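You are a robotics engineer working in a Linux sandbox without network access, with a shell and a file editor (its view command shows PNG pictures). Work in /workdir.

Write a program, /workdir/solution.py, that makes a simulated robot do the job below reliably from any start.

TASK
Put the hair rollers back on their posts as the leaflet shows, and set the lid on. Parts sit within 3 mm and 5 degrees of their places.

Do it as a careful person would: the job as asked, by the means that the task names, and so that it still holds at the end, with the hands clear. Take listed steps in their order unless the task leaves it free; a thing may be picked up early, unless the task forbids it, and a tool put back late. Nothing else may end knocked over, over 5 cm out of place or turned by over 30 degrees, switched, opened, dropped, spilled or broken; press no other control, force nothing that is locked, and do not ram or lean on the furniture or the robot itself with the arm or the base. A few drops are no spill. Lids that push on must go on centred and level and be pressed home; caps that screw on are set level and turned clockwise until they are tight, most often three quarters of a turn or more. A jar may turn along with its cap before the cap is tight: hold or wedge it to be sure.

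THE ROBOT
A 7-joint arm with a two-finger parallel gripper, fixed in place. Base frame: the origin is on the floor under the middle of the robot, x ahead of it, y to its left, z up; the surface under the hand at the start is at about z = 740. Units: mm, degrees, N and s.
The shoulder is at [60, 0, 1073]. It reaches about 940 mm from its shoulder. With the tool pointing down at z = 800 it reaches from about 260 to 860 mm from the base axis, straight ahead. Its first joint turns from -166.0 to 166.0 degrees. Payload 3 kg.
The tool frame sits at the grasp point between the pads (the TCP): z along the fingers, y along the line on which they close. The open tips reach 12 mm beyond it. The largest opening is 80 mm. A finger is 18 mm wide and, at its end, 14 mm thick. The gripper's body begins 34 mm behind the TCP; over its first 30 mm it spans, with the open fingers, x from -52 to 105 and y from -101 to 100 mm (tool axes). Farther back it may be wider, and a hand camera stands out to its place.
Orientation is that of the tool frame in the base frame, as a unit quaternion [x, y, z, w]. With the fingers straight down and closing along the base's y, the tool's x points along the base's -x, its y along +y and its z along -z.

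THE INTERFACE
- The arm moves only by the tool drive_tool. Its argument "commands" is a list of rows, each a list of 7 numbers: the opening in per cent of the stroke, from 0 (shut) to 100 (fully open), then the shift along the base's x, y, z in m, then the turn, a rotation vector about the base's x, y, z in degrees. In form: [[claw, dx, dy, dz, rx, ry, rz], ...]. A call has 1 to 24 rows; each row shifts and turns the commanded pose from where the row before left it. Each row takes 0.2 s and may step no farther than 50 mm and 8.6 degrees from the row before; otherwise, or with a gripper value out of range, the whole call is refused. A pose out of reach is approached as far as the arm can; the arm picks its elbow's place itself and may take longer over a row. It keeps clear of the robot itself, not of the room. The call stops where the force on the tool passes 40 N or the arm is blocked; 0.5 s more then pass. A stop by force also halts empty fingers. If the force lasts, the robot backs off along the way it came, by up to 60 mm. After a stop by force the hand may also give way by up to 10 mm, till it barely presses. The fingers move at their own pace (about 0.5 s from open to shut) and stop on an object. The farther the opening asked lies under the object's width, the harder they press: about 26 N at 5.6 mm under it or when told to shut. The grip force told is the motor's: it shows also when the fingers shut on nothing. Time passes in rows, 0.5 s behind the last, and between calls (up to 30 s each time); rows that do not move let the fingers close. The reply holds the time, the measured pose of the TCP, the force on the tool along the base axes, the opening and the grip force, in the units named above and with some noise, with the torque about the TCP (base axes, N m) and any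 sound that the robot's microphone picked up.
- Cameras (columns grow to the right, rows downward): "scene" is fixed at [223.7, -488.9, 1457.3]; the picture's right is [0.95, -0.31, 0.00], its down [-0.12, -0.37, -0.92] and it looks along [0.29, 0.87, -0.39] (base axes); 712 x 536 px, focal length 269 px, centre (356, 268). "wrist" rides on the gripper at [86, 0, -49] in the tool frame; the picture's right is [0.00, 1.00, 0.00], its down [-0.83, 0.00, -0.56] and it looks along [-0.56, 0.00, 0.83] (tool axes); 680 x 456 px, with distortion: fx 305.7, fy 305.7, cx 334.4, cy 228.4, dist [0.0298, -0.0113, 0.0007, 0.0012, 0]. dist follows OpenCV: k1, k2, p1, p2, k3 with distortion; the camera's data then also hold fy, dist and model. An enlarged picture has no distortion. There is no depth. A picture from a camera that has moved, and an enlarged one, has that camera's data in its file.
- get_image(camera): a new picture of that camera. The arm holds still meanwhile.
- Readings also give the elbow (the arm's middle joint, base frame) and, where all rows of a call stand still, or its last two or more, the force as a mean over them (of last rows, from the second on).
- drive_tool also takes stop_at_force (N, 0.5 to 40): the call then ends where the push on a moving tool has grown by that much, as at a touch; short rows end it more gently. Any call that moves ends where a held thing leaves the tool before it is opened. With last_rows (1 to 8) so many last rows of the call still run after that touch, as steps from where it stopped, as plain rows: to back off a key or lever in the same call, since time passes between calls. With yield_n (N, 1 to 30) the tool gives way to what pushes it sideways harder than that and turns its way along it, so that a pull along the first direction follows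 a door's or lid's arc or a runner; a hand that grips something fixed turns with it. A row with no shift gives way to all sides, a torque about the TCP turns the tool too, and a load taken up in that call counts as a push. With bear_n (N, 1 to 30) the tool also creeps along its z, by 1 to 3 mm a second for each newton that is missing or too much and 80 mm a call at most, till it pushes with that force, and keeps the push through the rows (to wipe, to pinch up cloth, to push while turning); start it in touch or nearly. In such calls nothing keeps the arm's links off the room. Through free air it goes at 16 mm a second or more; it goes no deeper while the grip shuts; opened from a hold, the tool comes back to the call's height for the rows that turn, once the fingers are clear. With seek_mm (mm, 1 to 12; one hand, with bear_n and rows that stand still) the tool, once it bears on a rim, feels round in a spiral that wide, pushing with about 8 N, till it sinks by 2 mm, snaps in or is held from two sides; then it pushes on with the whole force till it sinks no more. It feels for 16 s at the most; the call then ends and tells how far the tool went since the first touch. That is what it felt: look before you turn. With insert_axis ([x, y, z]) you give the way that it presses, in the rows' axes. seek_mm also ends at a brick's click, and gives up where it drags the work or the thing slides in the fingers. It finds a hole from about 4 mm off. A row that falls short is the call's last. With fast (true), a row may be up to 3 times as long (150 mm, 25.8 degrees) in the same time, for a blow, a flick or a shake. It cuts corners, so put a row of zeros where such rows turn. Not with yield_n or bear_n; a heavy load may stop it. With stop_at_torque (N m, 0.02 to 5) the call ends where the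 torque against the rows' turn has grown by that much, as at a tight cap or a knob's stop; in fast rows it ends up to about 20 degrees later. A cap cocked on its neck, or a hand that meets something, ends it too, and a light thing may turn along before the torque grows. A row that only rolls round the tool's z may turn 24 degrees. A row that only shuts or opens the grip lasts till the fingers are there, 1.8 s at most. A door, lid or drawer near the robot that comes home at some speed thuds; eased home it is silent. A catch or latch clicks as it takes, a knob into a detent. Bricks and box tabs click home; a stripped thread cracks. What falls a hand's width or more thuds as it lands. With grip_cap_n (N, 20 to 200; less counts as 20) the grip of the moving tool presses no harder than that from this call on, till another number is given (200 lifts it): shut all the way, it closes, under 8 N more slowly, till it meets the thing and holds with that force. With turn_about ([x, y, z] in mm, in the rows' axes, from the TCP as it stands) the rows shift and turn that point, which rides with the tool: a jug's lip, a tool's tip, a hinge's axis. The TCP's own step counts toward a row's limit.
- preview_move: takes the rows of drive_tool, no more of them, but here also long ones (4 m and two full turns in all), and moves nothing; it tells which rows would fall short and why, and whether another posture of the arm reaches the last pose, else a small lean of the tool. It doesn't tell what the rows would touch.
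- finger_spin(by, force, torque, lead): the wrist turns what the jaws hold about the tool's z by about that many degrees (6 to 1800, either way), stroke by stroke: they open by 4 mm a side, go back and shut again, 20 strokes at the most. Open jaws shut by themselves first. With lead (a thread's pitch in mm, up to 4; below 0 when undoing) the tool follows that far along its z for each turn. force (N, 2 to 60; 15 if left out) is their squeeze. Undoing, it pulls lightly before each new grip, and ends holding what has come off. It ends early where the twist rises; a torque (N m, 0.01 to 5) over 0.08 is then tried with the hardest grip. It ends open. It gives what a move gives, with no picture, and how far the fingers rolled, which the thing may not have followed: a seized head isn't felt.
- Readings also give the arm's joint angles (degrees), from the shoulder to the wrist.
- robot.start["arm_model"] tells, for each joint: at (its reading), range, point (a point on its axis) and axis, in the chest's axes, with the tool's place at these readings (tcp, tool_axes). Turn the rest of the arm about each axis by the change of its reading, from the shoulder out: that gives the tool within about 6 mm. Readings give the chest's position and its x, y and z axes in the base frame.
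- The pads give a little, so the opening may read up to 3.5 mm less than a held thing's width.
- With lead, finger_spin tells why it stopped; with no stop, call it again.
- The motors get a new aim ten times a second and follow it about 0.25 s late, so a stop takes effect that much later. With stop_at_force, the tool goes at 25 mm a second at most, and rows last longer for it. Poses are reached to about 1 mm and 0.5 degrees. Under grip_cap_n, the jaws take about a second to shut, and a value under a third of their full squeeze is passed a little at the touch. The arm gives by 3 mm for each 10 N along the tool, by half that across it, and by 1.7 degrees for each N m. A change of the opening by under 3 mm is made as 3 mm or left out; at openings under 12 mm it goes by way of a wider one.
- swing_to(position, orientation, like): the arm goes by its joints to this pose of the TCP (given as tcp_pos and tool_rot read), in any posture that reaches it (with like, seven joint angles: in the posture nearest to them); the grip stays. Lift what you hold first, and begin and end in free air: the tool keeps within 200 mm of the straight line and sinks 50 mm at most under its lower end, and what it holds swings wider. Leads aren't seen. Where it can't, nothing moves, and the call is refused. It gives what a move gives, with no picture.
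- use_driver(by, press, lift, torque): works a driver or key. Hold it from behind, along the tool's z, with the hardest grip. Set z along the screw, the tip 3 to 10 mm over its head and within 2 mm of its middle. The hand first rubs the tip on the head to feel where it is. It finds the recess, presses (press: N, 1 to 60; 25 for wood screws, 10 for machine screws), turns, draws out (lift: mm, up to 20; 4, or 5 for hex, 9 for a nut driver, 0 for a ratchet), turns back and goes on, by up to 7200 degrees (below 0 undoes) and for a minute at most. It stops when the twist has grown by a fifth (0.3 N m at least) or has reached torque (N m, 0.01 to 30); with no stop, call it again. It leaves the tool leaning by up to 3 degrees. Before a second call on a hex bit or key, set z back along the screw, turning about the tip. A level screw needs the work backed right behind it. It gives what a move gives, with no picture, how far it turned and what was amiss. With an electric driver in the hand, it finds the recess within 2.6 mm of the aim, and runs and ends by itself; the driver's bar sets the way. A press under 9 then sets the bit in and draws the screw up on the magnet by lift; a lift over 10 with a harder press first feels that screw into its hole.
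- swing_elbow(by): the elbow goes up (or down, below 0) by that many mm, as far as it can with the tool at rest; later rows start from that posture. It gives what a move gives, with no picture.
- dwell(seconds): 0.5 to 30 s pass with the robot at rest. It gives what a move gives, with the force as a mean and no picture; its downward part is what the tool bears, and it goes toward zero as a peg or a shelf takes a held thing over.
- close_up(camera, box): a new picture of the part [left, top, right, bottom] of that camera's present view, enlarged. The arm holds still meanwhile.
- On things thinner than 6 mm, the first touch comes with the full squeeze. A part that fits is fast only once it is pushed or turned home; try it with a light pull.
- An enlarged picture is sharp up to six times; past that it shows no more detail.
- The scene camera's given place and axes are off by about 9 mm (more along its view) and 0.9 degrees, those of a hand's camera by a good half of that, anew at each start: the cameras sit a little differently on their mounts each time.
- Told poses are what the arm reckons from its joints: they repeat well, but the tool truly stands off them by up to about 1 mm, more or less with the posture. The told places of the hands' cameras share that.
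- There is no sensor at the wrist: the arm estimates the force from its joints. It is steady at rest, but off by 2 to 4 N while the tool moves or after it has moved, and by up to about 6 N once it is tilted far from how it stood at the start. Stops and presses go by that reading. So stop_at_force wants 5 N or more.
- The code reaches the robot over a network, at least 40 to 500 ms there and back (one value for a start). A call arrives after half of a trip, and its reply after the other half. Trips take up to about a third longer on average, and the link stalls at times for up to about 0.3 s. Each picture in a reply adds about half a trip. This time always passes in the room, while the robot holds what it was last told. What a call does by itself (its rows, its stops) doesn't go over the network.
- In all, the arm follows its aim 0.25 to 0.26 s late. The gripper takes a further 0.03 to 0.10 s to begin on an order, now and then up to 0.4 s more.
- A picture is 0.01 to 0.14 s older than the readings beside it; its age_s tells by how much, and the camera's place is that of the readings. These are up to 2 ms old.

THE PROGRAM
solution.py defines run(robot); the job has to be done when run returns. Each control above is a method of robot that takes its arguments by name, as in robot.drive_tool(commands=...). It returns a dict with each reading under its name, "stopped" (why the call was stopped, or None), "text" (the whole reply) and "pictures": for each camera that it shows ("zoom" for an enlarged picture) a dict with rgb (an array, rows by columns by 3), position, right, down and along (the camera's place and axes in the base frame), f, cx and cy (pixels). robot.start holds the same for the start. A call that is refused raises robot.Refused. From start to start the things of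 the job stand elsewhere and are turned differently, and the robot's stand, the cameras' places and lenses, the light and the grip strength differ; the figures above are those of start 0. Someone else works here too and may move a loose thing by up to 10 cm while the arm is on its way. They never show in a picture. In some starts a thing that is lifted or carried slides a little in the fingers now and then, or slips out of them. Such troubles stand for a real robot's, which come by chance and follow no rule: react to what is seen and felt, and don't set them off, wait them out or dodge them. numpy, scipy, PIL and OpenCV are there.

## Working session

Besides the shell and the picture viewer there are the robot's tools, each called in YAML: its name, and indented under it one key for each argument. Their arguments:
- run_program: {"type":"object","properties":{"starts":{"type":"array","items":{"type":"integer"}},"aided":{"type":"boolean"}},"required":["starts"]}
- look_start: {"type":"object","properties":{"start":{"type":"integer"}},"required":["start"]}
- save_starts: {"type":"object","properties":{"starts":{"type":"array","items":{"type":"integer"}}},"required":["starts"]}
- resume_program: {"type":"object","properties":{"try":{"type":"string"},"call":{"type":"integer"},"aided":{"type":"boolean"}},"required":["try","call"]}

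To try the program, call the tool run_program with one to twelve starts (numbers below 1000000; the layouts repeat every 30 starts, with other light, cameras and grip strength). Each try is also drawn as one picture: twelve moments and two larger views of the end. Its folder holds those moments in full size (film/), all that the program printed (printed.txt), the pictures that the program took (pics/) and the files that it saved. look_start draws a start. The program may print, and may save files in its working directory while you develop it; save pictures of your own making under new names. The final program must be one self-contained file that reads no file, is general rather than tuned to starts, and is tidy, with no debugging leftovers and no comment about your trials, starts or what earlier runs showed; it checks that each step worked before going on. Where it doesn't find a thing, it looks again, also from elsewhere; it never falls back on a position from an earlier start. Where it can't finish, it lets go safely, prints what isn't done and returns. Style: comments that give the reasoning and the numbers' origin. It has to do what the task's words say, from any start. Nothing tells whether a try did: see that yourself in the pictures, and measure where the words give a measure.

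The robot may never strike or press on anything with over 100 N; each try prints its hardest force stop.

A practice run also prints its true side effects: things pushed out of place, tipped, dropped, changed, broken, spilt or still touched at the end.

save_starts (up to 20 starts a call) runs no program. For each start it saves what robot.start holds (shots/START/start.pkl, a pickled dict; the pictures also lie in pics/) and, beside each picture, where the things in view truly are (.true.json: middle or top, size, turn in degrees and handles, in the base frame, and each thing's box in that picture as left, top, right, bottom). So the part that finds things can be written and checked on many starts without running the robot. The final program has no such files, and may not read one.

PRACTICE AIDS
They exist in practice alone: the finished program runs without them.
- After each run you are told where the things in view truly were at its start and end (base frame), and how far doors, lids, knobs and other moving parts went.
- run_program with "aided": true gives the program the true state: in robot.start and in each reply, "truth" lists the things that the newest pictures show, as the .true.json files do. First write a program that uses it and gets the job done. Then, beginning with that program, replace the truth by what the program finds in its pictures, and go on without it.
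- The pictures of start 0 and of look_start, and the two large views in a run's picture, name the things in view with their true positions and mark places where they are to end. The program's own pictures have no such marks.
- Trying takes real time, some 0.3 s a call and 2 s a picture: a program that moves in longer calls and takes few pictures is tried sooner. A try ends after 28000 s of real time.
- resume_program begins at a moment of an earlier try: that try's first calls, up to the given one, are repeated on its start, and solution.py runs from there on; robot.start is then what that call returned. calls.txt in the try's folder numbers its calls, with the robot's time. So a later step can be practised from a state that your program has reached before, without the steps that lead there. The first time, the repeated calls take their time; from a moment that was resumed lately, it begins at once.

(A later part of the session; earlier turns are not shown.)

```bash
cd /workdir; cat src/85_job.py
```

```text
# ---------------------------------------------------------------------------------
# The job
# ---------------------------------------------------------------------------------

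HOVER = 65.0        # over a grasp, for the last look at it
TOUCH = 8.0         # N: well over the force reading's error of 2 to 4 N
ONTO_POST = POST_HEIGHT - DECK_HEIGHT       # how far a roller slides down its post
MOST_STEPS, MOST_SETBACKS = 90, 10


class Job(Survey):
    def __init__(self, robot):
        super().__init__(robot)
        self.span = 0.0         # the width of what the fingers hold
        self.checked = False    # whether all rollers have been seen on their posts
        self.closed = False     # whether the lid has been seen in its place

    # ----- gripping and letting go

    def descend(self, pose):
        """Go down gently to a pose that should be free."""
        if self.arm.feel(pose, TOUCH) > 3:
            self.bench.snags.append(pose)
            raise Setback("the hand met something on its way down")

    def close_in(self, grasp):
        """From over a grasp, go down gently, shut the fingers and check their width."""
        arm = self.arm
        arm.aim_fingers(grasp.span + 2 * grasp.gap)
        arm.move([shifted(grasp.pose, back * way_out(grasp.pose)) for back in (HOVER, 45)])
        self.descend(grasp.pose)
        arm.shut(grasp.span)
        self.span = grasp.span
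        # The part may sit askew between the pads, the more so where they have closed askew.
        if not arm.holds(self.span) or arm.width > self.span + 4.5 + 2 * max(grasp.gap - TAKE_GAP, 0):
            raise Setback(f"the fingers closed to {arm.width} mm, on a part that is {self.span:.0f} mm wide")

    def let_go(self, gap):
        """Open no wider than there is room for, and draw the fingers out upwards."""
        arm = self.arm
        arm.open_to(max(self.span, arm.width - 1.5) + 2 * gap)
        self.held = self.held_lid = None
        arm.move([shifted(arm.pose, HOVER * way_out(arm.pose))], 12.0)
        arm.aim_fingers(STROKE)

    # ----- rollers

    def take(self, roller, choose):
        """Grip and lift a roller by the grasp that choose gives. False if it is no longer there to be had."""
        bench, arm = self.bench, self.arm
        grasp = choose(bench, roller)
        for _ in range(3):
            self.travel(shifted(grasp.pose, HOVER * way_out(grasp.pose)))
            self.update(arm.look())
            roller = same_roller(roller, bench.loose)
            grasp = roller and choose(bench, roller)
            if not grasp:
                print("  changed")
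                return False
            if np.abs(shifted(grasp.pose, HOVER * way_out(grasp.pose)) - arm.pose).max() < 10:
                break
        else:
            self.travel(shifted(grasp.pose, HOVER * way_out(grasp.pose)))
        print(" take", roller.size.name, roller.middle.round(), roller.axis.round(1), roller.top_known, grasp.pose.round(), round(grasp.cost))
        self.close_in(grasp)
        bench.loose.remove(roller)
        self.held = centred(roller.moved(tool_frame(arm.pose).inverse()))
        arm.move([shifted(arm.pose, 30 * way_out(arm.pose))], 10.0)
        return True

    def check_load(self):
        """Look at the roller in the fingers, which may have slid. Returns the view, with the roller masked."""
        view = self.arm.look()
        held, found = fit_held(self.held, view)
        print("  load", self.arm.width, "foot", (held.foot - self.held.foot).round(1), "top", (held.top - self.held.top).round(1), round(found, 2))
        if not self.arm.holds(self.span):
            raise Setback("the roller has slipped out of the fingers")
        # The fit is good to 2 mm or so, and the measure from before the grip is better than that.
        if found > 0.55 and np.linalg.norm([held.foot - self.held.foot, held.top - self.held.top], axis=1).max() > 2.4:
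            self.held = held
        view.hide(self.held.moved(view.tool).rims(3))
        mark = 0 if self.held.top_known else end_mark(view.unmasked(), self.held.moved(view.tool))
        if mark:
            self.held = Roller(self.held.size, self.held.middle, mark * self.held.axis)
        return view

    def put_down(self):
        """Set the held roller on a free patch of the table: dot up if the grasp allows it, else lying."""
        bench, arm = self.bench, self.arm
        self.travel(shifted(arm.pose, UP * (bench.table + CARRY_HEIGHT - arm.pose[2])))
        self.check_load()
        near = arm.pose[:3]
        for _ in range(3):
            held = self.held
            spot = spot_for(bench, held, self.span, near)
            if spot is None:
                raise Setback("there is no room to put a roller down")
            # Something may have been moved there, so the hand goes fast only above the lid's handle.
            self.travel(shifted(spot.pose, 105 * UP))
            self.descend(shifted(spot.pose, 25 * UP))
            self.check_load()
            if self.held is held:
                break
        short = arm.feel(shifted(spot.pose, -3 * UP), TOUCH)
        roller = self.held.moved(tool_frame(arm.pose))
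        print("  down", spot.pose.round(), round(short, 1), roller.middle.round(1), roller.axis.round(2))
        if short > 10:
            bench.snags.append(spot.pose)
            raise Setback("the roller met something on its way down to the table")
        self.let_go(TAKE_GAP)
        bench.loose.append(roller)
        self.update(arm.look())

    def relocate(self, roller):
        """Take the next step towards having a roller stand dot up on a free patch of the table."""
        bench = self.bench
        if not (roller.upright or roller.examined):
            bench.loose.remove(roller)
            self.examine(roller.size, roller.middle)
            return
        choose = moving_grasp
        if not choose(bench, roller):
            neighbour = in_the_way(bench, roller)
            if neighbour not in bench.loose and cornered_grasp(bench, roller):
                choose = cornered_grasp
            elif neighbour is None:
                raise Setback("the hand can't get at a roller")
            else:
                roller = neighbour
            if roller not in bench.loose:
                bench.filled -= {number for number, seat in enumerate(seats(bench.heater)) if in_each_other(roller, seat)}
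                bench.loose.append(roller)
        if self.take(roller, choose):
            self.put_down()

    def post_pose(self, number, yaws):
        poses = holding_poses(self.held, seats(self.bench.heater)[number].middle, yaws)
        pose, _ = self.bench.best_pose(poses, self.span + 2 * LEAVE_GAP, least_gap=1)
        if pose is None:
            raise Setback("the hand has no room at the post")
        return pose

    def mount(self, number):
        """Slide the held roller down its post, let go and check that it is home."""
        bench, arm = self.bench, self.arm
        for attempt in range(3):
            if attempt:
                self.look_over_heater()
            pose = self.post_pose(number, ALL_ROUND)
            self.travel(shifted(pose, (ONTO_POST + 27) * UP))
            view = self.check_load()
            # The arm's small errors differ from pose to pose; a fit from here takes them out.
            heater, found = fit_heater(bench.heater, [view], (4, 3, 2))
            print("  heater", bench.heater.inner(heater.origin).round(1), round(found, 2))
            if found < 0.4 and not attempt:
                continue
            if found > 0.5:
                bench.heater = heater
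            pose = self.post_pose(number, pose[3] + np.array([0, -7, 7]))
            arm.move([shifted(pose, (ONTO_POST + back) * UP) for back in (27, 8)])
            short = arm.feel(shifted(pose, -2 * UP), TOUCH + 2)
            print("  mount", number, pose.round(), round(short, 1))
            if short > ONTO_POST + 6.5:
                raise Setback("something lies on the post")
            if short > ONTO_POST - 10 and attempt:      # it stands on the post's tip again
                arm.seek(4)
                short = arm.feel(np.r_[arm.pose[:2], pose[2] - 2, arm.pose[3:]], TOUCH + 6)
                print("  sought", (arm.pose - pose).round(1))
            if short < ONTO_POST / 2:       # the fit is loose: one that binds in the fingers' tilt slides home when freed
                break
        else:
            raise Setback("the roller does not go down on its post")
        self.let_go(LEAVE_GAP)
        if not self.seen_home(seats(bench.heater)[number], [arm.look()]):
            raise Setback("the roller is not seen on its post")
        bench.filled.add(number)

    def fill(self, number):
        """Take the next step towards filling that seat."""
        bench = self.bench
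        seat = seats(bench.heater)[number]
        rollers = [roller for roller in bench.loose if roller.size is seat.size]
        if not rollers:
            raise Setback(f"no {seat.size.name} roller is to be seen")
        ready = [(mounting_grasp(bench, roller, seat), roller) for roller in rollers if roller.upright]
        _, roller = min((option for option in ready if option[0]), key=lambda option: option[0].cost, default=(0, None))
        # One that has fallen on or against the heater is in the way of all that follows.
        fallen = [one for one in bench.loose if any(map(bench.over_heater, one.rims()))]
        first = fallen[0] if fallen else endangered(bench, number)
        if roller is None or first not in (None, roller):
            self.relocate(first or rollers[0])
        elif self.take(roller, partial(mounting_grasp, seat=seat)):
            self.mount(number)

    # ----- the lid

    def drag_lid(self):
        """Slide a lid whose handle is out of reach nearer, with the shut finger tips pressed on its top."""
        bench, arm = self.bench, self.arm
        plan = lid_drag(bench)
        if plan is None:
            raise Setback("the lid is out of reach")
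        pose, shift = plan
        print(" drag", pose.round(), shift.round())
        arm.aim_fingers(0)
        self.travel(shifted(pose, 25 * UP))
        short = arm.feel(shifted(pose, -8 * UP), TOUCH)
        print("  touch", short, arm.force)
        if not 3 < short < 15:
            raise Setback("the finger tips did not find the lid's top")
        arm.drive([shifted(arm.pose, shift)], stride=8.0, bear_n=10)
        print("  dragged", (arm.pose - pose).round(1), arm.force)
        arm.move([shifted(arm.pose, 40 * UP)])
        arm.aim_fingers(STROKE)
        bench.lid = Frame(bench.lid.origin + shift, bench.lid.axes)

    def take_lid(self, choose):
        """Grip and lift the lid by the grasp that choose gives. False if it is no longer where it was."""
        bench, arm = self.bench, self.arm
        grasp = choose(bench, bench.lid)
        if grasp is None:
            raise Setback("the hand can't get at the lid's handle")
        self.travel(shifted(grasp.pose, HOVER * way_out(grasp.pose)))
        lid, found = fit_lid(bench.lid, [arm.look()], (10, 10, 0.01, 1e-3, 1e-3, 0.3), (5, 3, 2, 1.5))
        print(" lid", bench.lid.inner(lid.origin).round(1), round(found, 2), grasp.pose.round(), grasp.span)
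        grasp = found > 0.5 and choose(bench, lid)
        if not grasp:
            return False
        self.travel(shifted(grasp.pose, HOVER * way_out(grasp.pose)))
        self.close_in(grasp)
        self.held_lid, bench.lid = tool_frame(arm.pose).inverse() @ lid, None
        arm.move([shifted(arm.pose, 30 * UP)], 8.0)
        return True

    def check_lid(self):
        """Look at the handle in the fingers, where it may have slid."""
        view = self.arm.look()
        if not self.arm.holds(self.span):
            raise Setback("the lid has slipped out of the fingers")
        # Between the pads it can only slide along them and swing about them.
        endways = abs(self.held_lid.axes[1, 0]) > 0.7
        give = (1, 10, 10, 1, 0.05, 0.2) if endways else (10, 1, 10, 0.05, 1, 0.2)
        lid, found = fit_lid(view.tool @ self.held_lid, [view.unmasked()], give, (7, 5, 3, 2, 1.5, 1))
        step = (view.tool @ self.held_lid).inverse() @ lid
        print("  in hand", step.origin.round(1), Rotation.from_matrix(step.axes).as_rotvec(degrees=True).round(1), round(found, 2))
        if found > 0.5:
            self.held_lid = view.tool.inverse() @ lid

    def lower_lid(self, place):
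        """Carry the held lid to a place and lower it until it bears. Returns whether it got all the way down."""
        bench, arm = self.bench, self.arm

        def pose_there():
            pose, _ = lid_pose(bench, self.held_lid, place)
            if pose is None:
                raise Setback("the hand has no room to put the lid down")
            return pose

        self.travel(shifted(pose_there(), (bench.table + LID_CARRY_HEIGHT - place.origin[2]) * UP))
        # The last look is taken just before the lid's edge gets to the deck.
        for height in (DECK_HEIGHT - RIM_HEIGHT + 8, -3):
            self.check_lid()
            pose = pose_there()
            arm.move([np.r_[pose[:2], arm.pose[2], pose[3:]]])
            over = arm.feel(shifted(pose, height * UP), TOUCH + 4) + height
            print("  set", pose.round(1), round(over, 1), (arm.pose - pose).round(1), arm.force)
            if over > max(height, 0) + 3.5:     # resting on the deck's edge it would be 6.5 mm high
                return False
        return True

    def leave_lid(self):
        self.bench.lid = tool_frame(self.arm.pose) @ self.held_lid
        self.let_go(TAKE_GAP)

    def park_lid(self):
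        """Stand the held lid on the table, which also frees the heater for a fresh look."""
        place = spot_for_lid(self.bench, self.held_lid, self.arm.pose[:3])
        if place is None:
            raise Setback("there is no room to put the lid down")
        self.lower_lid(place)
        self.leave_lid()
        self.checked = False

    def close(self):
        """Take the next step towards having the lid on."""
        bench = self.bench
        self.measure_lid()
        off = lid_seat(bench.heater).inverse() @ bench.lid
        print(" lid at", off.origin.round(1), Rotation.from_matrix(off.axes).as_euler("ZXY", degrees=True).round(1))
        if is_home(bench.lid, bench.heater):
            self.closed = True
        elif bench.lid.origin[2] > bench.table + 6:     # only standing on the table is it known to be level
            if self.take_lid(freeing_grasp):
                self.park_lid()
        elif closing_grasp(bench, bench.lid) is None:
            self.drag_lid()
        elif self.take_lid(closing_grasp):
            if not self.lower_lid(lid_seat(bench.heater)):
                raise Setback("the lid does not go down on the heater")
            self.leave_lid()

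    # ----- the whole

    def seen_home(self, seat, views):
        """Whether one of the views shows that seat's roller home, or else a closer look does."""
        closer = (self.look_at(seat.top, self.bench.site.yaw + yaw, 15, 200) for yaw in (0, 70))
        return any(view and is_seated(view, seat) for view in chain(views, closer))

    def check_seats(self):
        """Before the lid goes on, see that every roller is still home."""
        bench = self.bench
        views = self.look_over_heater()
        bench.filled = {number for number, seat in enumerate(seats(bench.heater)) if self.seen_home(seat, views)}
        self.checked = len(bench.filled) == ROLLER_COUNT
        if not self.checked:
            raise Setback("a roller is not seen on its post")

    def empty_hand(self):
        """Put down what the fingers still hold, and draw them out of wherever they are."""
        bench, arm = self.bench, self.arm
        arm.rest()
        if self.held and arm.holds(self.span):
            self.put_down()
        elif self.held_lid and arm.holds(self.span):
            self.park_lid()
        elif arm.claw < 100:
            if self.held_lid:       # it is somewhere under the hand
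                bench.lid = Frame.level([*arm.pose[:2], bench.table + RIM_HEIGHT], arm.pose[3])
            self.span = arm.width
            self.let_go(LEAVE_GAP)

    def work(self):
        """Go on step by step. After a setback, find out afresh where everything is."""
        setbacks, unsure = 0, any(map(self.bench.missing, SIZES))
        for _ in range(MOST_STEPS):
            try:
                if unsure:
                    self.empty_hand()
                    if not self.checked:
                        self.look_again()
                    unsure = False
                empty = sorted(set(range(ROLLER_COUNT)) - self.bench.filled)
                if empty:
                    self.fill(empty[0])
                elif not self.checked:
                    self.check_seats()
                else:
                    self.close()
            except (Setback, self.robot.Refused) as setback:
                print("Setback:", setback)
                setbacks, unsure = setbacks + 1, True
            if self.closed or setbacks >= MOST_SETBACKS:
                return

    def withdraw(self):
        """Leave with empty fingers. What they still hold is first lowered until it rests on something."""
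        bench, arm = self.bench, self.arm
        if arm.holds(self.span):
            arm.feel(np.r_[arm.pose[:2], bench.table + FINGER_REACH, arm.pose[3:]], TOUCH)
            self.let_go(LEAVE_GAP)
        arm.aim_fingers(STROKE)
        self.travel(np.r_[bench.site.outer([-230, -80, 250]), wound_yaws(bench.site.origin, [bench.site.yaw])[0], 0, 0])

    def report(self):
        filled = len(self.bench.filled) if self.bench else 0
        if filled < ROLLER_COUNT:
            print(f"Not done: {ROLLER_COUNT - filled} of the rollers are not on their posts.")
        print("Done: the rollers are on their posts and the lid is on." if self.closed else "Not done: the lid is not on.")


def run(robot):
    np.set_printoptions(suppress=True)
    job = Job(robot)
    for stages in ((job.set_up, job.work), (job.withdraw,)):
        try:
            for stage in stages:
                stage()
        except (Setback, robot.Refused) as setback:
            print("Setback:", setback)
        if job.bench is None:
            break
    job.report()
```

run_program:
  starts: [234,235,236,237,238,217,233,229]

```text
start 234: the program ran to its end; ended at 881 s after 436 calls; force stops 0; side effects: none; picture: runs/044_start234/film.png
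truly, at the start (base frame, mm): large hair roller middle [451.0, 248.0, 771.0], turned 81.0 degrees; large hair roller middle [403.0, 123.0, 771.0], turned 61.0 degrees; large hair roller middle [778.0, 217.0, 771.0], turned 103.0 degrees; large hair roller middle [784.0, 83.0, 771.0], turned 116.0 degrees; medium hair roller middle [568.0, 91.0, 771.0], turned 60.0 degrees; medium hair roller middle [669.0, -14.0, 771.0], turned 117.0 degrees; medium hair roller middle [846.0, 147.0, 771.0], turned 71.0 degrees; medium hair roller middle [851.0, 16.0, 755.0], turned 71.0 degrees; small hair roller middle [468.0, 27.0, 771.0], turned 167.0 degrees; small hair roller middle [618.0, 161.0, 771.0], turned 89.0 degrees; small hair roller middle [707.0, 50.0, 771.0], turned 107.0 degrees; small hair roller middle [663.0, 107.0, 771.0], turned 118.0 degrees; small hair roller middle [722.0, 145.0, 752.0], turned -17.0 degrees; clear lid middle [669.0, 595.0, 789.0], turned -1.0 degrees; white pump middle [618.0, -80.0, 812.0], turned 90.0 degrees; screw collar middle [524.0, -70.0, 748.0], turned 90.0 degrees
truly, at the end (base frame, mm): large hair roller middle [686.0, 358.0, 812.0], turned 95.0 degrees; large hair roller middle [686.0, 246.0, 812.0], turned 90.0 degrees; large hair roller middle [686.0, 303.0, 812.0], turned 131.0 degrees; large hair roller middle [686.0, 414.0, 812.0], turned 138.0 degrees; medium hair roller middle [633.0, 414.0, 812.0], turned 90.0 degrees; medium hair roller middle [633.0, 358.0, 812.0], turned -123.0 degrees; medium hair roller middle [634.0, 302.0, 812.0], turned 161.0 degrees; medium hair roller middle [634.0, 247.0, 812.0], turned -173.0 degrees; small hair roller middle [586.0, 285.0, 812.0], turned -156.0 degrees; small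 hair roller middle [586.0, 330.0, 812.0], turned 126.0 degrees; small hair roller middle [586.0, 375.0, 812.0], turned -164.0 degrees; small hair roller middle [585.0, 420.0, 812.0], turned 147.0 degrees; small hair roller middle [585.0, 240.0, 812.0], turned -112.0 degrees; clear lid middle [636.0, 330.0, 823.0], turned -90.0 degrees; roller heater middle [635.0, 330.0, 784.0], turned -90.0 degrees; screw collar middle [524.0, -70.0, 748.0], turned 90.0 degrees
790 s;  436 Done: the rollers are on their posts and the lid is on.

start 235: the program ran to its end; ended at 916 s after 466 calls; force stops 0; side effects: none; picture: runs/044_start235/film.png
truly, at the start (base frame, mm): large hair roller middle [470.0, 237.0, 771.0], turned 57.0 degrees; large hair roller middle [492.0, 17.0, 771.0], turned 71.0 degrees; large hair roller middle [669.0, 168.0, 771.0], turned 93.0 degrees; large hair roller middle [778.0, 78.0, 771.0], turned 90.0 degrees; medium hair roller middle [556.0, 117.0, 771.0], turned -73.0 degrees; medium hair roller middle [669.0, -15.0, 771.0], turned 63.0 degrees; medium hair roller middle [774.0, 228.0, 771.0], turned 101.0 degrees; medium hair roller middle [816.0, -1.0, 755.0], turned 102.0 degrees; small hair roller middle [463.0, 104.0, 771.0], turned 100.0 degrees; small hair roller middle [605.0, 139.0, 771.0], turned -4.0 degrees; small hair roller middle [587.0, 35.0, 771.0], turned 99.0 degrees; small hair roller middle [665.0, 88.0, 771.0], turned 79.0 degrees; small hair roller middle [731.0, 147.0, 752.0], turned -22.0 degrees; clear lid middle [651.0, 603.0, 789.0], turned -2.0 degrees; white pump middle [618.0, -80.0, 812.0], turned 90.0 degrees; screw collar middle [524.0, -136.0, 748.0], turned 90.0 degrees
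truly, at the end (base frame, mm): large hair roller middle [686.0, 414.0, 812.0], turned 57.0 degrees; large hair roller middle [686.0, 302.0, 812.0], turned 116.0 degrees; large hair roller middle [686.0, 246.0, 812.0], turned 71.0 degrees; large hair roller middle [687.0, 357.0, 812.0], turned 127.0 degrees; medium hair roller middle [633.0, 413.0, 812.0], turned -50.0 degrees; medium hair roller middle [632.0, 302.0, 812.0], turned -178.0 degrees; medium hair roller middle [634.0, 358.0, 812.0], turned 115.0 degrees; medium hair roller middle [634.0, 246.0, 812.0], turned -174.0 degrees; small hair roller middle [585.0, 286.0, 812.0], turned 128.0 degrees; small hair roller middle [585.0, 375.0, 812.0], turned 77.0 degrees; small hair roller middle [585.0, 329.0, 812.0], turned -149.0 degrees; small hair roller middle [586.0, 420.0, 812.0], turned 109.0 degrees; small hair roller middle [586.0, 240.0, 812.0], turned -171.0 degrees; clear lid middle [635.0, 330.0, 823.0], turned 90.0 degrees; roller heater middle [635.0, 330.0, 784.0], turned -90.0 degrees; screw collar middle [524.0, -70.0, 748.0], turned 90.0 degrees
826 s;  466 Done: the rollers are on their posts and the lid is on.

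start 236: the program ran to its end; ended at 1217 s after 741 calls; force stops 0; side effects: none; picture: runs/044_start236/film.png
truly, at the start (base frame, mm): large hair roller middle [501.0, 247.0, 771.0], turned 100.0 degrees; large hair roller middle [502.0, 115.0, 771.0], turned 80.0 degrees; large hair roller middle [674.0, 236.0, 771.0], turned 94.0 degrees; large hair roller middle [821.0, 186.0, 771.0], turned 75.0 degrees; medium hair roller middle [599.0, 184.0, 771.0], turned 111.0 degrees; medium hair roller middle [691.0, 74.0, 771.0], turned 83.0 degrees; medium hair roller middle [774.0, 274.0, 771.0], turned 104.0 degrees; medium hair roller middle [776.0, 97.0, 755.0], turned 109.0 degrees; small hair roller middle [469.0, 182.0, 771.0], turned -12.0 degrees; small hair roller middle [556.0, 255.0, 771.0], turned 19.0 degrees; small hair roller middle [611.0, 89.0, 771.0], turned 137.0 degrees; small hair roller middle [652.0, 149.0, 771.0], turned 71.0 degrees; small hair roller middle [734.0, 192.0, 752.0], turned 20.0 degrees; clear lid middle [637.0, 680.0, 789.0], turned -10.0 degrees; white pump middle [618.0, 20.0, 812.0], turned 90.0 degrees; white pump middle [680.0, 20.0, 812.0], turned 90.0 degrees
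truly, at the end (base frame, mm): large hair roller middle [685.0, 403.0, 812.0], turned 116.0 degrees; large hair roller middle [686.0, 458.0, 812.0], turned 110.0 degrees; large hair roller middle [686.0, 346.0, 812.0], turned 117.0 degrees; large hair roller middle [686.0, 514.0, 812.0], turned 98.0 degrees; medium hair roller middle [633.0, 459.0, 812.0], turned 126.0 degrees; medium hair roller middle [633.0, 346.0, 812.0], turned 43.0 degrees; medium hair roller middle [632.0, 515.0, 812.0], turned 119.0 degrees; medium hair roller middle [632.0, 402.0, 812.0], turned -165.0 degrees; small hair roller middle [585.0, 385.0, 812.0], turned 50.0 degrees; small hair roller middle [586.0, 430.0, 812.0], turned 79.0 degrees; small hair roller middle [586.0, 475.0, 812.0], turned -88.0 degrees; small hair roller middle [584.0, 520.0, 812.0], turned 77.0 degrees; small hair roller middle [585.0, 341.0, 812.0], turned -120.0 degrees; clear lid middle [634.0, 431.0, 823.0], turned 90.0 degrees; roller heater middle [635.0, 430.0, 784.0], turned -90.0 degrees; screw collar middle [524.0, 30.0, 748.0], turned 90.0 degrees
1041 s;  149 Setback: the arm did not get where it was sent (stopped in row 8: |  451 Setback: the arm did not get where it was sent (stopped in row 14 |  741 Done: the rollers are on their posts and the lid is on.

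start 237: the program ran to its end; ended at 821 s after 487 calls; force stops 0; side effects: none; picture: runs/044_start237/film.png
truly, at the start (base frame, mm): large hair roller middle [529.0, 204.0, 771.0], turned 52.0 degrees; large hair roller middle [426.0, 166.0, 771.0], turned 110.0 degrees; large hair roller middle [774.0, 278.0, 771.0], turned 85.0 degrees; large hair roller middle [831.0, 120.0, 771.0], turned 71.0 degrees; medium hair roller middle [652.0, 201.0, 771.0], turned 107.0 degrees; medium hair roller middle [686.0, 33.0, 771.0], turned 63.0 degrees; medium hair roller middle [786.0, 203.0, 771.0], turned 82.0 degrees; medium hair roller middle [818.0, 38.0, 755.0], turned 121.0 degrees; small hair roller middle [370.0, 190.0, 771.0], turned 89.0 degrees; small hair roller middle [472.0, 294.0, 771.0], turned 67.0 degrees; small hair roller middle [556.0, 50.0, 771.0], turned 118.0 degrees; small hair roller middle [653.0, 148.0, 771.0], turned 107.0 degrees; small hair roller middle [730.0, 143.0, 752.0], turned -20.0 degrees; clear lid middle [673.0, 641.0, 789.0], turned 4.0 degrees
truly, at the end (base frame, mm): large hair roller middle [687.0, 464.0, 812.0], turned 69.0 degrees; large hair roller middle [687.0, 296.0, 812.0], turned 132.0 degrees; large hair roller middle [686.0, 408.0, 812.0], turned 108.0 degrees; large hair roller middle [686.0, 352.0, 812.0], turned 109.0 degrees; medium hair roller middle [634.0, 408.0, 812.0], turned 92.0 degrees; medium hair roller middle [633.0, 352.0, 812.0], turned -170.0 degrees; medium hair roller middle [632.0, 464.0, 812.0], turned 110.0 degrees; medium hair roller middle [634.0, 296.0, 812.0], turned -142.0 degrees; small hair roller middle [585.0, 335.0, 812.0], turned 112.0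 degrees; small hair roller middle [585.0, 425.0, 812.0], turned 143.0 degrees; small hair roller middle [586.0, 380.0, 812.0], turned -152.0 degrees; small hair roller middle [585.0, 470.0, 812.0], turned 129.0 degrees; small hair roller middle [586.0, 290.0, 812.0], turned -169.0 degrees; clear lid middle [635.0, 380.0, 823.0], turned 90.0 degrees; roller heater middle [635.0, 380.0, 784.0], turned -90.0 degrees; screw collar middle [524.0, -20.0, 748.0], turned 90.0 degrees
786 s;  487 Done: the rollers are on their posts and the lid is on.

start 238: the program ran to its end; ended at 773 s after 457 calls; force stops 0; side effects: none; picture: runs/044_start238/film.png
truly, at the start (base frame, mm): large hair roller middle [467.0, 347.0, 771.0], turned 59.0 degrees; large hair roller middle [481.0, 147.0, 771.0], turned 62.0 degrees; large hair roller middle [659.0, 233.0, 771.0], turned 89.0 degrees; large hair roller middle [828.0, 173.0, 771.0], turned 81.0 degrees; medium hair roller middle [529.0, 267.0, 771.0], turned 79.0 degrees; medium hair roller middle [603.0, 186.0, 771.0], turned 95.0 degrees; medium hair roller middle [778.0, 280.0, 771.0], turned 82.0 degrees; medium hair roller middle [673.0, 131.0, 755.0], turned 93.0 degrees; small hair roller middle [425.0, 250.0, 771.0], turned 61.0 degrees; small hair roller middle [599.0, 234.0, 771.0], turned 105.0 degrees; small hair roller middle [532.0, 81.0, 771.0], turned 106.0 degrees; small hair roller middle [682.0, 184.0, 771.0], turned 95.0 degrees; small hair roller middle [717.0, 252.0, 752.0], turned 2.0 degrees; clear lid middle [582.0, 689.0, 789.0], turned 6.0 degrees; pump spout middle [528.0, -182.0, 751.0], turned -15.0 degrees; screw collar middle [524.0, -102.0, 748.0], turned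 90.0 degrees
truly, at the end (base frame, mm): large hair roller middle [686.0, 458.0, 812.0], turned 67.0 degrees; large hair roller middle [686.0, 402.0, 812.0], turned 83.0 degrees; large hair roller middle [686.0, 347.0, 812.0], turned 58.0 degrees; large hair roller middle [686.0, 514.0, 812.0], turned 105.0 degrees; medium hair roller middle [633.0, 514.0, 812.0], turned 87.0 degrees; medium hair roller middle [632.0, 402.0, 812.0], turned 78.0 degrees; medium hair roller middle [633.0, 458.0, 812.0], turned 97.0 degrees; medium hair roller middle [633.0, 347.0, 812.0], turned -179.0 degrees; small hair roller middle [585.0, 385.0, 812.0], turned 69.0 degrees; small hair roller middle [585.0, 431.0, 812.0], turned 162.0 degrees; small hair roller middle [586.0, 475.0, 812.0], turned -146.0 degrees; small hair roller middle [585.0, 520.0, 812.0], turned 117.0 degrees; small hair roller middle [585.0, 340.0, 812.0], turned -120.0 degrees; clear lid middle [636.0, 431.0, 823.0], turned 90.0 degrees; roller heater middle [635.0, 430.0, 784.0], turned -90.0 degrees; screw collar middle [524.0, 30.0, 748.0], turned 90.0 degrees
751 s;  457 Done: the rollers are on their posts and the lid is on.

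start 217: the program ran to its end; ended at 852 s after 508 calls; force stops 0; side effects: none; picture: runs/044_start217/film.png
truly, at the start (base frame, mm): large hair roller middle [395.0, 326.0, 771.0], turned 159.0 degrees; large hair roller middle [497.0, 181.0, 771.0], turned 136.0 degrees; large hair roller middle [589.0, 438.0, 771.0], turned 128.0 degrees; large hair roller middle [717.0, 465.0, 771.0], turned 142.0 degrees; medium hair roller middle [482.0, 344.0, 771.0], turned 131.0 degrees; medium hair roller middle [591.0, 286.0, 771.0], turned 109.0 degrees; medium hair roller middle [606.0, 586.0, 771.0], turned 140.0 degrees; medium hair roller middle [702.0, 353.0, 755.0], turned 138.0 degrees; small hair roller middle [531.0, 261.0, 771.0], turned 47.0 degrees; small hair roller middle [516.0, 395.0, 771.0], turned 111.0 degrees; small hair roller middle [560.0, 357.0, 771.0], turned -95.0 degrees; small hair roller middle [652.0, 528.0, 771.0], turned 107.0 degrees; small hair roller middle [672.0, 422.0, 752.0], turned 66.0 degrees; clear lid middle [251.0, 702.0, 789.0], turned 50.0 degrees; roller heater middle [428.0, 541.0, 784.0], turned -45.0 degrees
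truly, at the end (base frame, mm): large hair roller middle [444.0, 597.0, 812.0], turned -157.0 degrees; large hair roller middle [404.0, 637.0, 812.0], turned -179.0 degrees; large hair roller middle [483.0, 558.0, 812.0], turned -136.0 degrees; large hair roller middle [523.0, 518.0, 812.0], turned -157.0 degrees; medium hair roller middle [406.0, 560.0, 812.0], turned 177.0 degrees; medium hair roller middle [367.0, 599.0, 812.0], turned 138.0 degrees; medium hair roller middle [446.0, 520.0, 812.0], turned 155.0 degrees; medium hair roller middle [486.0, 480.0, 812.0], turned -129.0 degrees; small hair roller middle [328.0, 570.0, 812.0], turned 84.0 degrees; small hair roller middle [392.0, 506.0, 812.0], turned 156.0 degrees; small hair roller middle [361.0, 537.0, 812.0], turned -117.0 degrees; small hair roller middle [424.0, 474.0, 812.0], turned 160.0 degrees; small hair roller middle [456.0, 442.0, 812.0], turned -162.0 degrees; clear lid middle [428.0, 541.0, 823.0], turned 135.0 degrees; roller heater middle [428.0, 541.0, 784.0], turned -45.0 degrees; screw collar middle [632.0, 180.0, 748.0], turned 135.0 degrees
811 s;   74 Setback: the arm did not get where it was sent (stopped in row 4: |  508 Done: the rollers are on their posts and the lid is on.

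start 233: the program ran to its end; ended at 842 s after 503 calls; force stops 0; side effects: none; picture: runs/044_start233/film.png
truly, at the start (base frame, mm): large hair roller middle [272.0, 445.0, 771.0], turned 162.0 degrees; large hair roller middle [411.0, 412.0, 771.0], turned 156.0 degrees; large hair roller middle [522.0, 493.0, 771.0], turned 143.0 degrees; large hair roller middle [637.0, 541.0, 771.0], turned 153.0 degrees; medium hair roller middle [507.0, 406.0, 771.0], turned 139.0 degrees; medium hair roller middle [616.0, 435.0, 771.0], turned 97.0 degrees; medium hair roller middle [546.0, 625.0, 771.0], turned 149.0 degrees; medium hair roller middle [733.0, 558.0, 755.0], turned 127.0 degrees; small hair roller middle [313.0, 379.0, 771.0], turned 131.0 degrees; small hair roller middle [462.0, 472.0, 771.0], turned 148.0 degrees; small hair roller middle [541.0, 319.0, 771.0], turned -42.0 degrees; small hair roller middle [551.0, 443.0, 771.0], turned 129.0 degrees; small hair roller middle [572.0, 527.0, 752.0], turned 45.0 degrees; clear lid middle [170.0, 803.0, 789.0], turned 40.0 degrees; roller heater middle [357.0, 612.0, 784.0], turned -45.0 degrees
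truly, at the end (base frame, mm): large hair roller middle [374.0, 668.0, 812.0], turned -175.0 degrees; large hair roller middle [334.0, 707.0, 812.0], turned 173.0 degrees; large hair roller middle [413.0, 628.0, 812.0], turned 165.0 degrees; large hair roller middle [453.0, 588.0, 812.0], turned -155.0 degrees; medium hair roller middle [297.0, 669.0, 812.0], turned 162.0 degrees; medium hair roller middle [336.0, 630.0, 812.0], turned -166.0 degrees; medium hair roller middle [376.0, 591.0, 812.0], turned -177.0 degrees; medium hair roller middle [415.0, 551.0, 812.0], turned -128.0 degrees; small hair roller middle [258.0, 640.0, 812.0], turned 147.0 degrees; small hair roller middle [322.0, 577.0, 812.0], turned -166.0 degrees; small hair roller middle [290.0, 609.0, 812.0], turned -72.0 degrees; small hair roller middle [354.0, 544.0, 812.0], turned 174.0 degrees; small hair roller middle [385.0, 513.0, 812.0], turned -121.0 degrees; clear lid middle [358.0, 612.0, 823.0], turned 135.0 degrees; roller heater middle [357.0, 612.0, 784.0], turned -45.0 degrees; screw collar middle [561.0, 250.0, 748.0], turned 135.0 degrees
779 s;  151 Setback: the arm did not get where it was sent (stopped in row 4: |  503 Done: the rollers are on their posts and the lid is on.

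start 229: the program ran to its end; ended at 1658 s after 1033 calls; force stops 0; side effects: none; picture: runs/044_start229/film.png
truly, at the start (base frame, mm): large hair roller middle [490.0, 363.0, 771.0], turned 94.0 degrees; large hair roller middle [500.0, 115.0, 771.0], turned 57.0 degrees; large hair roller middle [777.0, 299.0, 771.0], turned 77.0 degrees; large hair roller middle [779.0, 165.0, 771.0], turned 96.0 degrees; medium hair roller middle [506.0, 255.0, 771.0], turned 163.0 degrees; medium hair roller middle [677.0, 131.0, 771.0], turned 90.0 degrees; medium hair roller middle [788.0, 236.0, 771.0], turned 96.0 degrees; medium hair roller middle [855.0, 111.0, 755.0], turned 112.0 degrees; small hair roller middle [661.0, 223.0, 771.0], turned 78.0 degrees; small hair roller middle [596.0, 197.0, 771.0], turned 81.0 degrees; small hair roller middle [604.0, 119.0, 771.0], turned 83.0 degrees; small hair roller middle [663.0, 178.0, 771.0], turned 90.0 degrees; small hair roller middle [714.0, 226.0, 752.0], turned -7.0 degrees; clear lid middle [631.0, 688.0, 789.0], turned -11.0 degrees; white pump middle [618.0, 20.0, 812.0], turned 90.0 degrees; screw collar middle [524.0, -36.0, 748.0], turned 90.0 degrees
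truly, at the end (base frame, mm): large hair roller middle [686.0, 402.0, 812.0], turned 102.0 degrees; large hair roller middle [686.0, 458.0, 812.0], turned 86.0 degrees; large hair roller middle [685.0, 345.0, 812.0], turned 82.0 degrees; large hair roller middle [685.0, 514.0, 812.0], turned 118.0 degrees; medium hair roller middle [633.0, 515.0, 812.0], turned -174.0 degrees; medium hair roller middle [633.0, 347.0, 812.0], turned 150.0 degrees; medium hair roller middle [633.0, 458.0, 812.0], turned 7.0 degrees; medium hair roller middle [633.0, 402.0, 812.0], turned -173.0 degrees; small hair roller middle [585.0, 475.0, 812.0], turned 139.0 degrees; small hair roller middle [585.0, 519.0, 812.0], turned 97.0 degrees; small hair roller middle [586.0, 340.0, 812.0], turned -99.0 degrees; small hair roller middle [585.0, 430.0, 812.0], turned 164.0 degrees; small hair roller middle [585.0, 385.0, 812.0], turned -158.0 degrees; clear lid middle [635.0, 430.0, 823.0], turned 90.0 degrees; roller heater middle [635.0, 430.0, 784.0], turned -90.0 degrees; screw collar middle [524.0, 30.0, 748.0], turned 90.0 degrees
1289 s;  112 Setback: the arm did not get where it was sent (stopped in row 6: |  199 Setback: the arm did not get where it was sent (stopped in row 5: |  272 Setback: the arm did not get where it was sent (stopped in row 5: |  424 Setback: the fingers closed to 0.0 mm, on a part that is 31 mm wi |  786 Setback: the arm did not get where it was sent (stopped in row 3: | 1033 Done: the rollers are on their posts and the lid is on.
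```

```bash
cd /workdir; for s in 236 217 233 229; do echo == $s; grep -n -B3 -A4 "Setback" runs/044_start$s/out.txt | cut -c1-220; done
```

```text
== 236
26- 133   mount 5 [633. 458. 836.  38.  -0.   0.] 2.1
27- 140  take medium [690.  74. 771.] [0. 0. 1.] True [690.  74. 794. -82. -20.   0.] 14
28- 149    [stopped: stopped in row 8: the held thing left the tool; the commanded pose is now the measured one]
29: 149 Setback: the arm did not get where it was sent (stopped in row 8: the held thing left the tool; the commanded pose is now the measured one)
30- 173   refit [-0.   0.5 -0. ] -0.0 0.77
31- 184   anyhow small [605.6  97.4 771.2] [ 0.01 -0.    1.  ] 0.78 0.85
32- 194   anyhow small [733.8 192.  752.1] [ 0.35 -0.94  0.  ] 0.99 0.98
33- 208   anyhow medium [775.3  97.6 755.3] [0.94 0.33 0.03] 0.74 0.66
--
74- 436   mount 8 [584. 520. 835.  38.  -0.   0.] 1.9
75- 442  take small [470. 182. 771.] [0. 0. 1.] True [470. 182. 794.  23.   0.   0.] 1
76- 451    [stopped: stopped in row 14: the held thing left the tool; the commanded pose is now the measured on]
77: 451 Setback: the arm did not get where it was sent (stopped in row 14: the held thing left the tool; the commanded pose is now the measured one)
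78- 475   refit [ 0.4  0.3 -0. ] -0.1 0.74
79- 486   anyhow small [733.7 192.2 752.3] [-0.35  0.94  0.01] 0.99 0.98
80- 501   anyhow small [470.8 356.7 752.6] [-0.89  0.45 -0.  ] 0.98 0.99
81- 511   anyhow small [415.6 490.  770.9] [ 0.01 -0.    1.  ] 0.91 0.95
== 217
10-  61   mount 1 [443. 596. 835.  90.  -0.  -0.] 1.9
11-  67  take large [588. 438. 771.] [0. 0. 1.] True [588. 438. 794.  15.   0.   0.] 1
12-  74    [stopped: stopped in row 4: the held thing left the tool; the commanded pose is now the measured one]
13:  74 Setback: the arm did not get where it was sent (stopped in row 4: the held thing left the tool; the commanded pose is now the measured one)
14-  98   refit [0.1 0.1 0. ] 0.1 0.88
15- 109   anyhow large [602.3 430.8 771.1] [0.01 0.02 1.  ] 0.81 0.96
16- 119   anyhow small [671.9 421.9 752.4] [-0.91  0.41  0.01] 0.9 0.96
17- 138   anyhow medium [701.3 353.4 755.6] [-0.67 -0.74 -0.03] 0.99 1.0
== 233
26- 135   mount 5 [335. 630. 835.  82.  -0.   0.] 2.0
27- 142  take medium [545. 625. 771.] [0. 0. 1.] True [545. 625. 794.  53. -10.   0.] 2
28- 151    [stopped: stopped in row 4: the held thing left the tool; the commanded pose is now the measured one]
29: 151 Setback: the arm did not get where it was sent (stopped in row 4: the held thing left the tool; the commanded pose is now the measured one)
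30- 175   refit [ 0.   0.2 -0. ] -0.1 0.8
31- 186   anyhow medium [544.  625.9 770.3] [0.01 0.02 1.  ] 0.86 0.98
32- 196   anyhow small [571.  527.2 751.7] [-0.71  0.71  0.  ] 1.0 0.96
33- 209   anyhow medium [732.2 558.1 754.7] [0.8  0.6  0.02] 0.99 1.0
== 229
18-  97   mount 3 [685. 345. 835.  45.   0.  -0.] 2.0
19- 103  take medium [505. 254. 771.] [0. 0. 1.] True [505. 254. 794.  30.   0.   0.] 0
20- 112    [stopped: stopped in row 6: the held thing left the tool; the commanded pose is now the measured one]
21: 112 Setback: the arm did not get where it was sent (stopped in row 6: the held thing left the tool; the commanded pose is now the measured one)
22- 136   refit [-0.2  0.1 -0. ] 0.0 0.81
23- 147   anyhow medium [504.8 254.6 770.8] [0.02 0.02 1.  ] 0.9 0.97
24- 157   anyhow small [713.4 225.8 751.8] [-0.12 -0.99 -0.01] 0.92 0.98
25- 166   anyhow medium [854.2 110.8 755. ] [-0.92 -0.38 -0.02] 0.92 1.0
--
30- 184   mount 4 [633. 514. 835.  44.  -1.   0.] 1.9
31- 190  take medium [787. 236. 771.] [0. 0. 1.] True [787. 236. 794.  15.   0.   0.] 0
32- 199    [stopped: stopped in row 5: the held thing left the tool; the commanded pose is now the measured one]
33: 199 Setback: the arm did not get where it was sent (stopped in row 5: the held thing left the tool; the commanded pose is now the measured one)
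34- 223   refit [-0.5 -0.2  0. ] -0.1 0.77
35- 234   anyhow small [713.3 225.7 752.2] [-0.12 -0.99 -0.01] 0.95 0.98
36- 244   anyhow medium [775.8 129.3 755.4] [-0.21  0.98  0.  ] 0.99 1.0
37- 257   anyhow medium [854.1 110.8 755.3] [0.92 0.39 0.02] 0.94 1.0
38- 260   stock [0, 1, 2, 3, 4] [('s', [713.0, 226.0, 752.0], [-0.1, -1.0, -0.0], True), ('m', [776.0, 129.0, 755.0], [0.2, -1.0, -0.0], True), ('m', [854.0, 111.0, 755.0], [0.9, 0.4, 0.0], True)] 8
39- 263  take medium [677. 131. 771.] [0. 0. 1.] True [677. 131. 794. -53.   0.   0.] 1
40- 272    [stopped: stopped in row 5: the held thing left the tool; the commanded pose is now the measured one]
41: 272 Setback: the arm did not get where it was sent (stopped in row 5: the held thing left the tool; the commanded pose is now the measured one)
42- 296   refit [ 0.1 -0.1 -0. ] 0.0 0.78
43- 307   anyhow small [713.4 225.6 752. ] [-0.12 -0.99 -0.  ] 0.94 0.99
44- 317   anyhow medium [776.  129.3 755.1] [ 0.21 -0.98 -0.  ] 0.96 1.0
45- 327   anyhow medium [838.  104.3 755. ] [-0.93 -0.37  0.01] 0.39 0.55
--
59- 397   down [473. 221. 756. 135.  -5.   0.] 4.6 [474.2 219.9 757.3] [-0.71  0.71 -0.  ]
60- 411   anyhow medium [474.1 218.8 755.2] [-0.71  0.7  -0.  ] 0.99 1.0
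61- 418  take medium [838. 104. 755.] [-0.9 -0.4  0. ] False [817.  96. 755.  14.   0.   0.] 6
62: 424 Setback: the fingers closed to 0.0 mm, on a part that is 31 mm wide
63- 448   refit [ 0.   0.1 -0. ] -0.1 0.78
64- 459   anyhow medium [709.9 157.4 755.2] [0.79 0.62 0.01] 0.91 0.92
65- 474   anyhow small [713.4 225.5 751.9] [-0.12 -0.99  0.  ] 0.95 0.97
66- 484   anyhow medium [474.1 218.6 755.2] [-0.71  0.71 -0.  ] 1.0 1.0
--
119- 771   mount 10 [585. 430. 835.  90.   0.  -0.] 1.9
120- 777  take small [604. 119. 771.] [0. 0. 1.] True [604. 119. 794.  60.   0.   0.] 1
121- 786    [stopped: stopped in row 3: the held thing left the tool; the commanded pose is now the measured one]
122: 786 Setback: the arm did not get where it was sent (stopped in row 3: the held thing left the tool; the commanded pose is now the measured one)
123- 810   refit [-0.1 -0.4  0. ] -0.0 0.74
124- 821   anyhow small [713.5 225.5 752. ] [-0.12 -0.99 -0.  ] 0.98 0.99
125- 831   anyhow small [647.8 102.5 751.8] [ 0.97 -0.26  0.01] 0.82 0.62
126- 834   stock [0, 1, 2, 3, 4, 5, 6, 7, 8, 9, 10] [('s', [713.0, 225.0, 752.0], [-0.1, -1.0, -0.0], True), ('s', [648.0, 102.0, 752.0], [1.0, -0.3, 0.0], True)] 2
```

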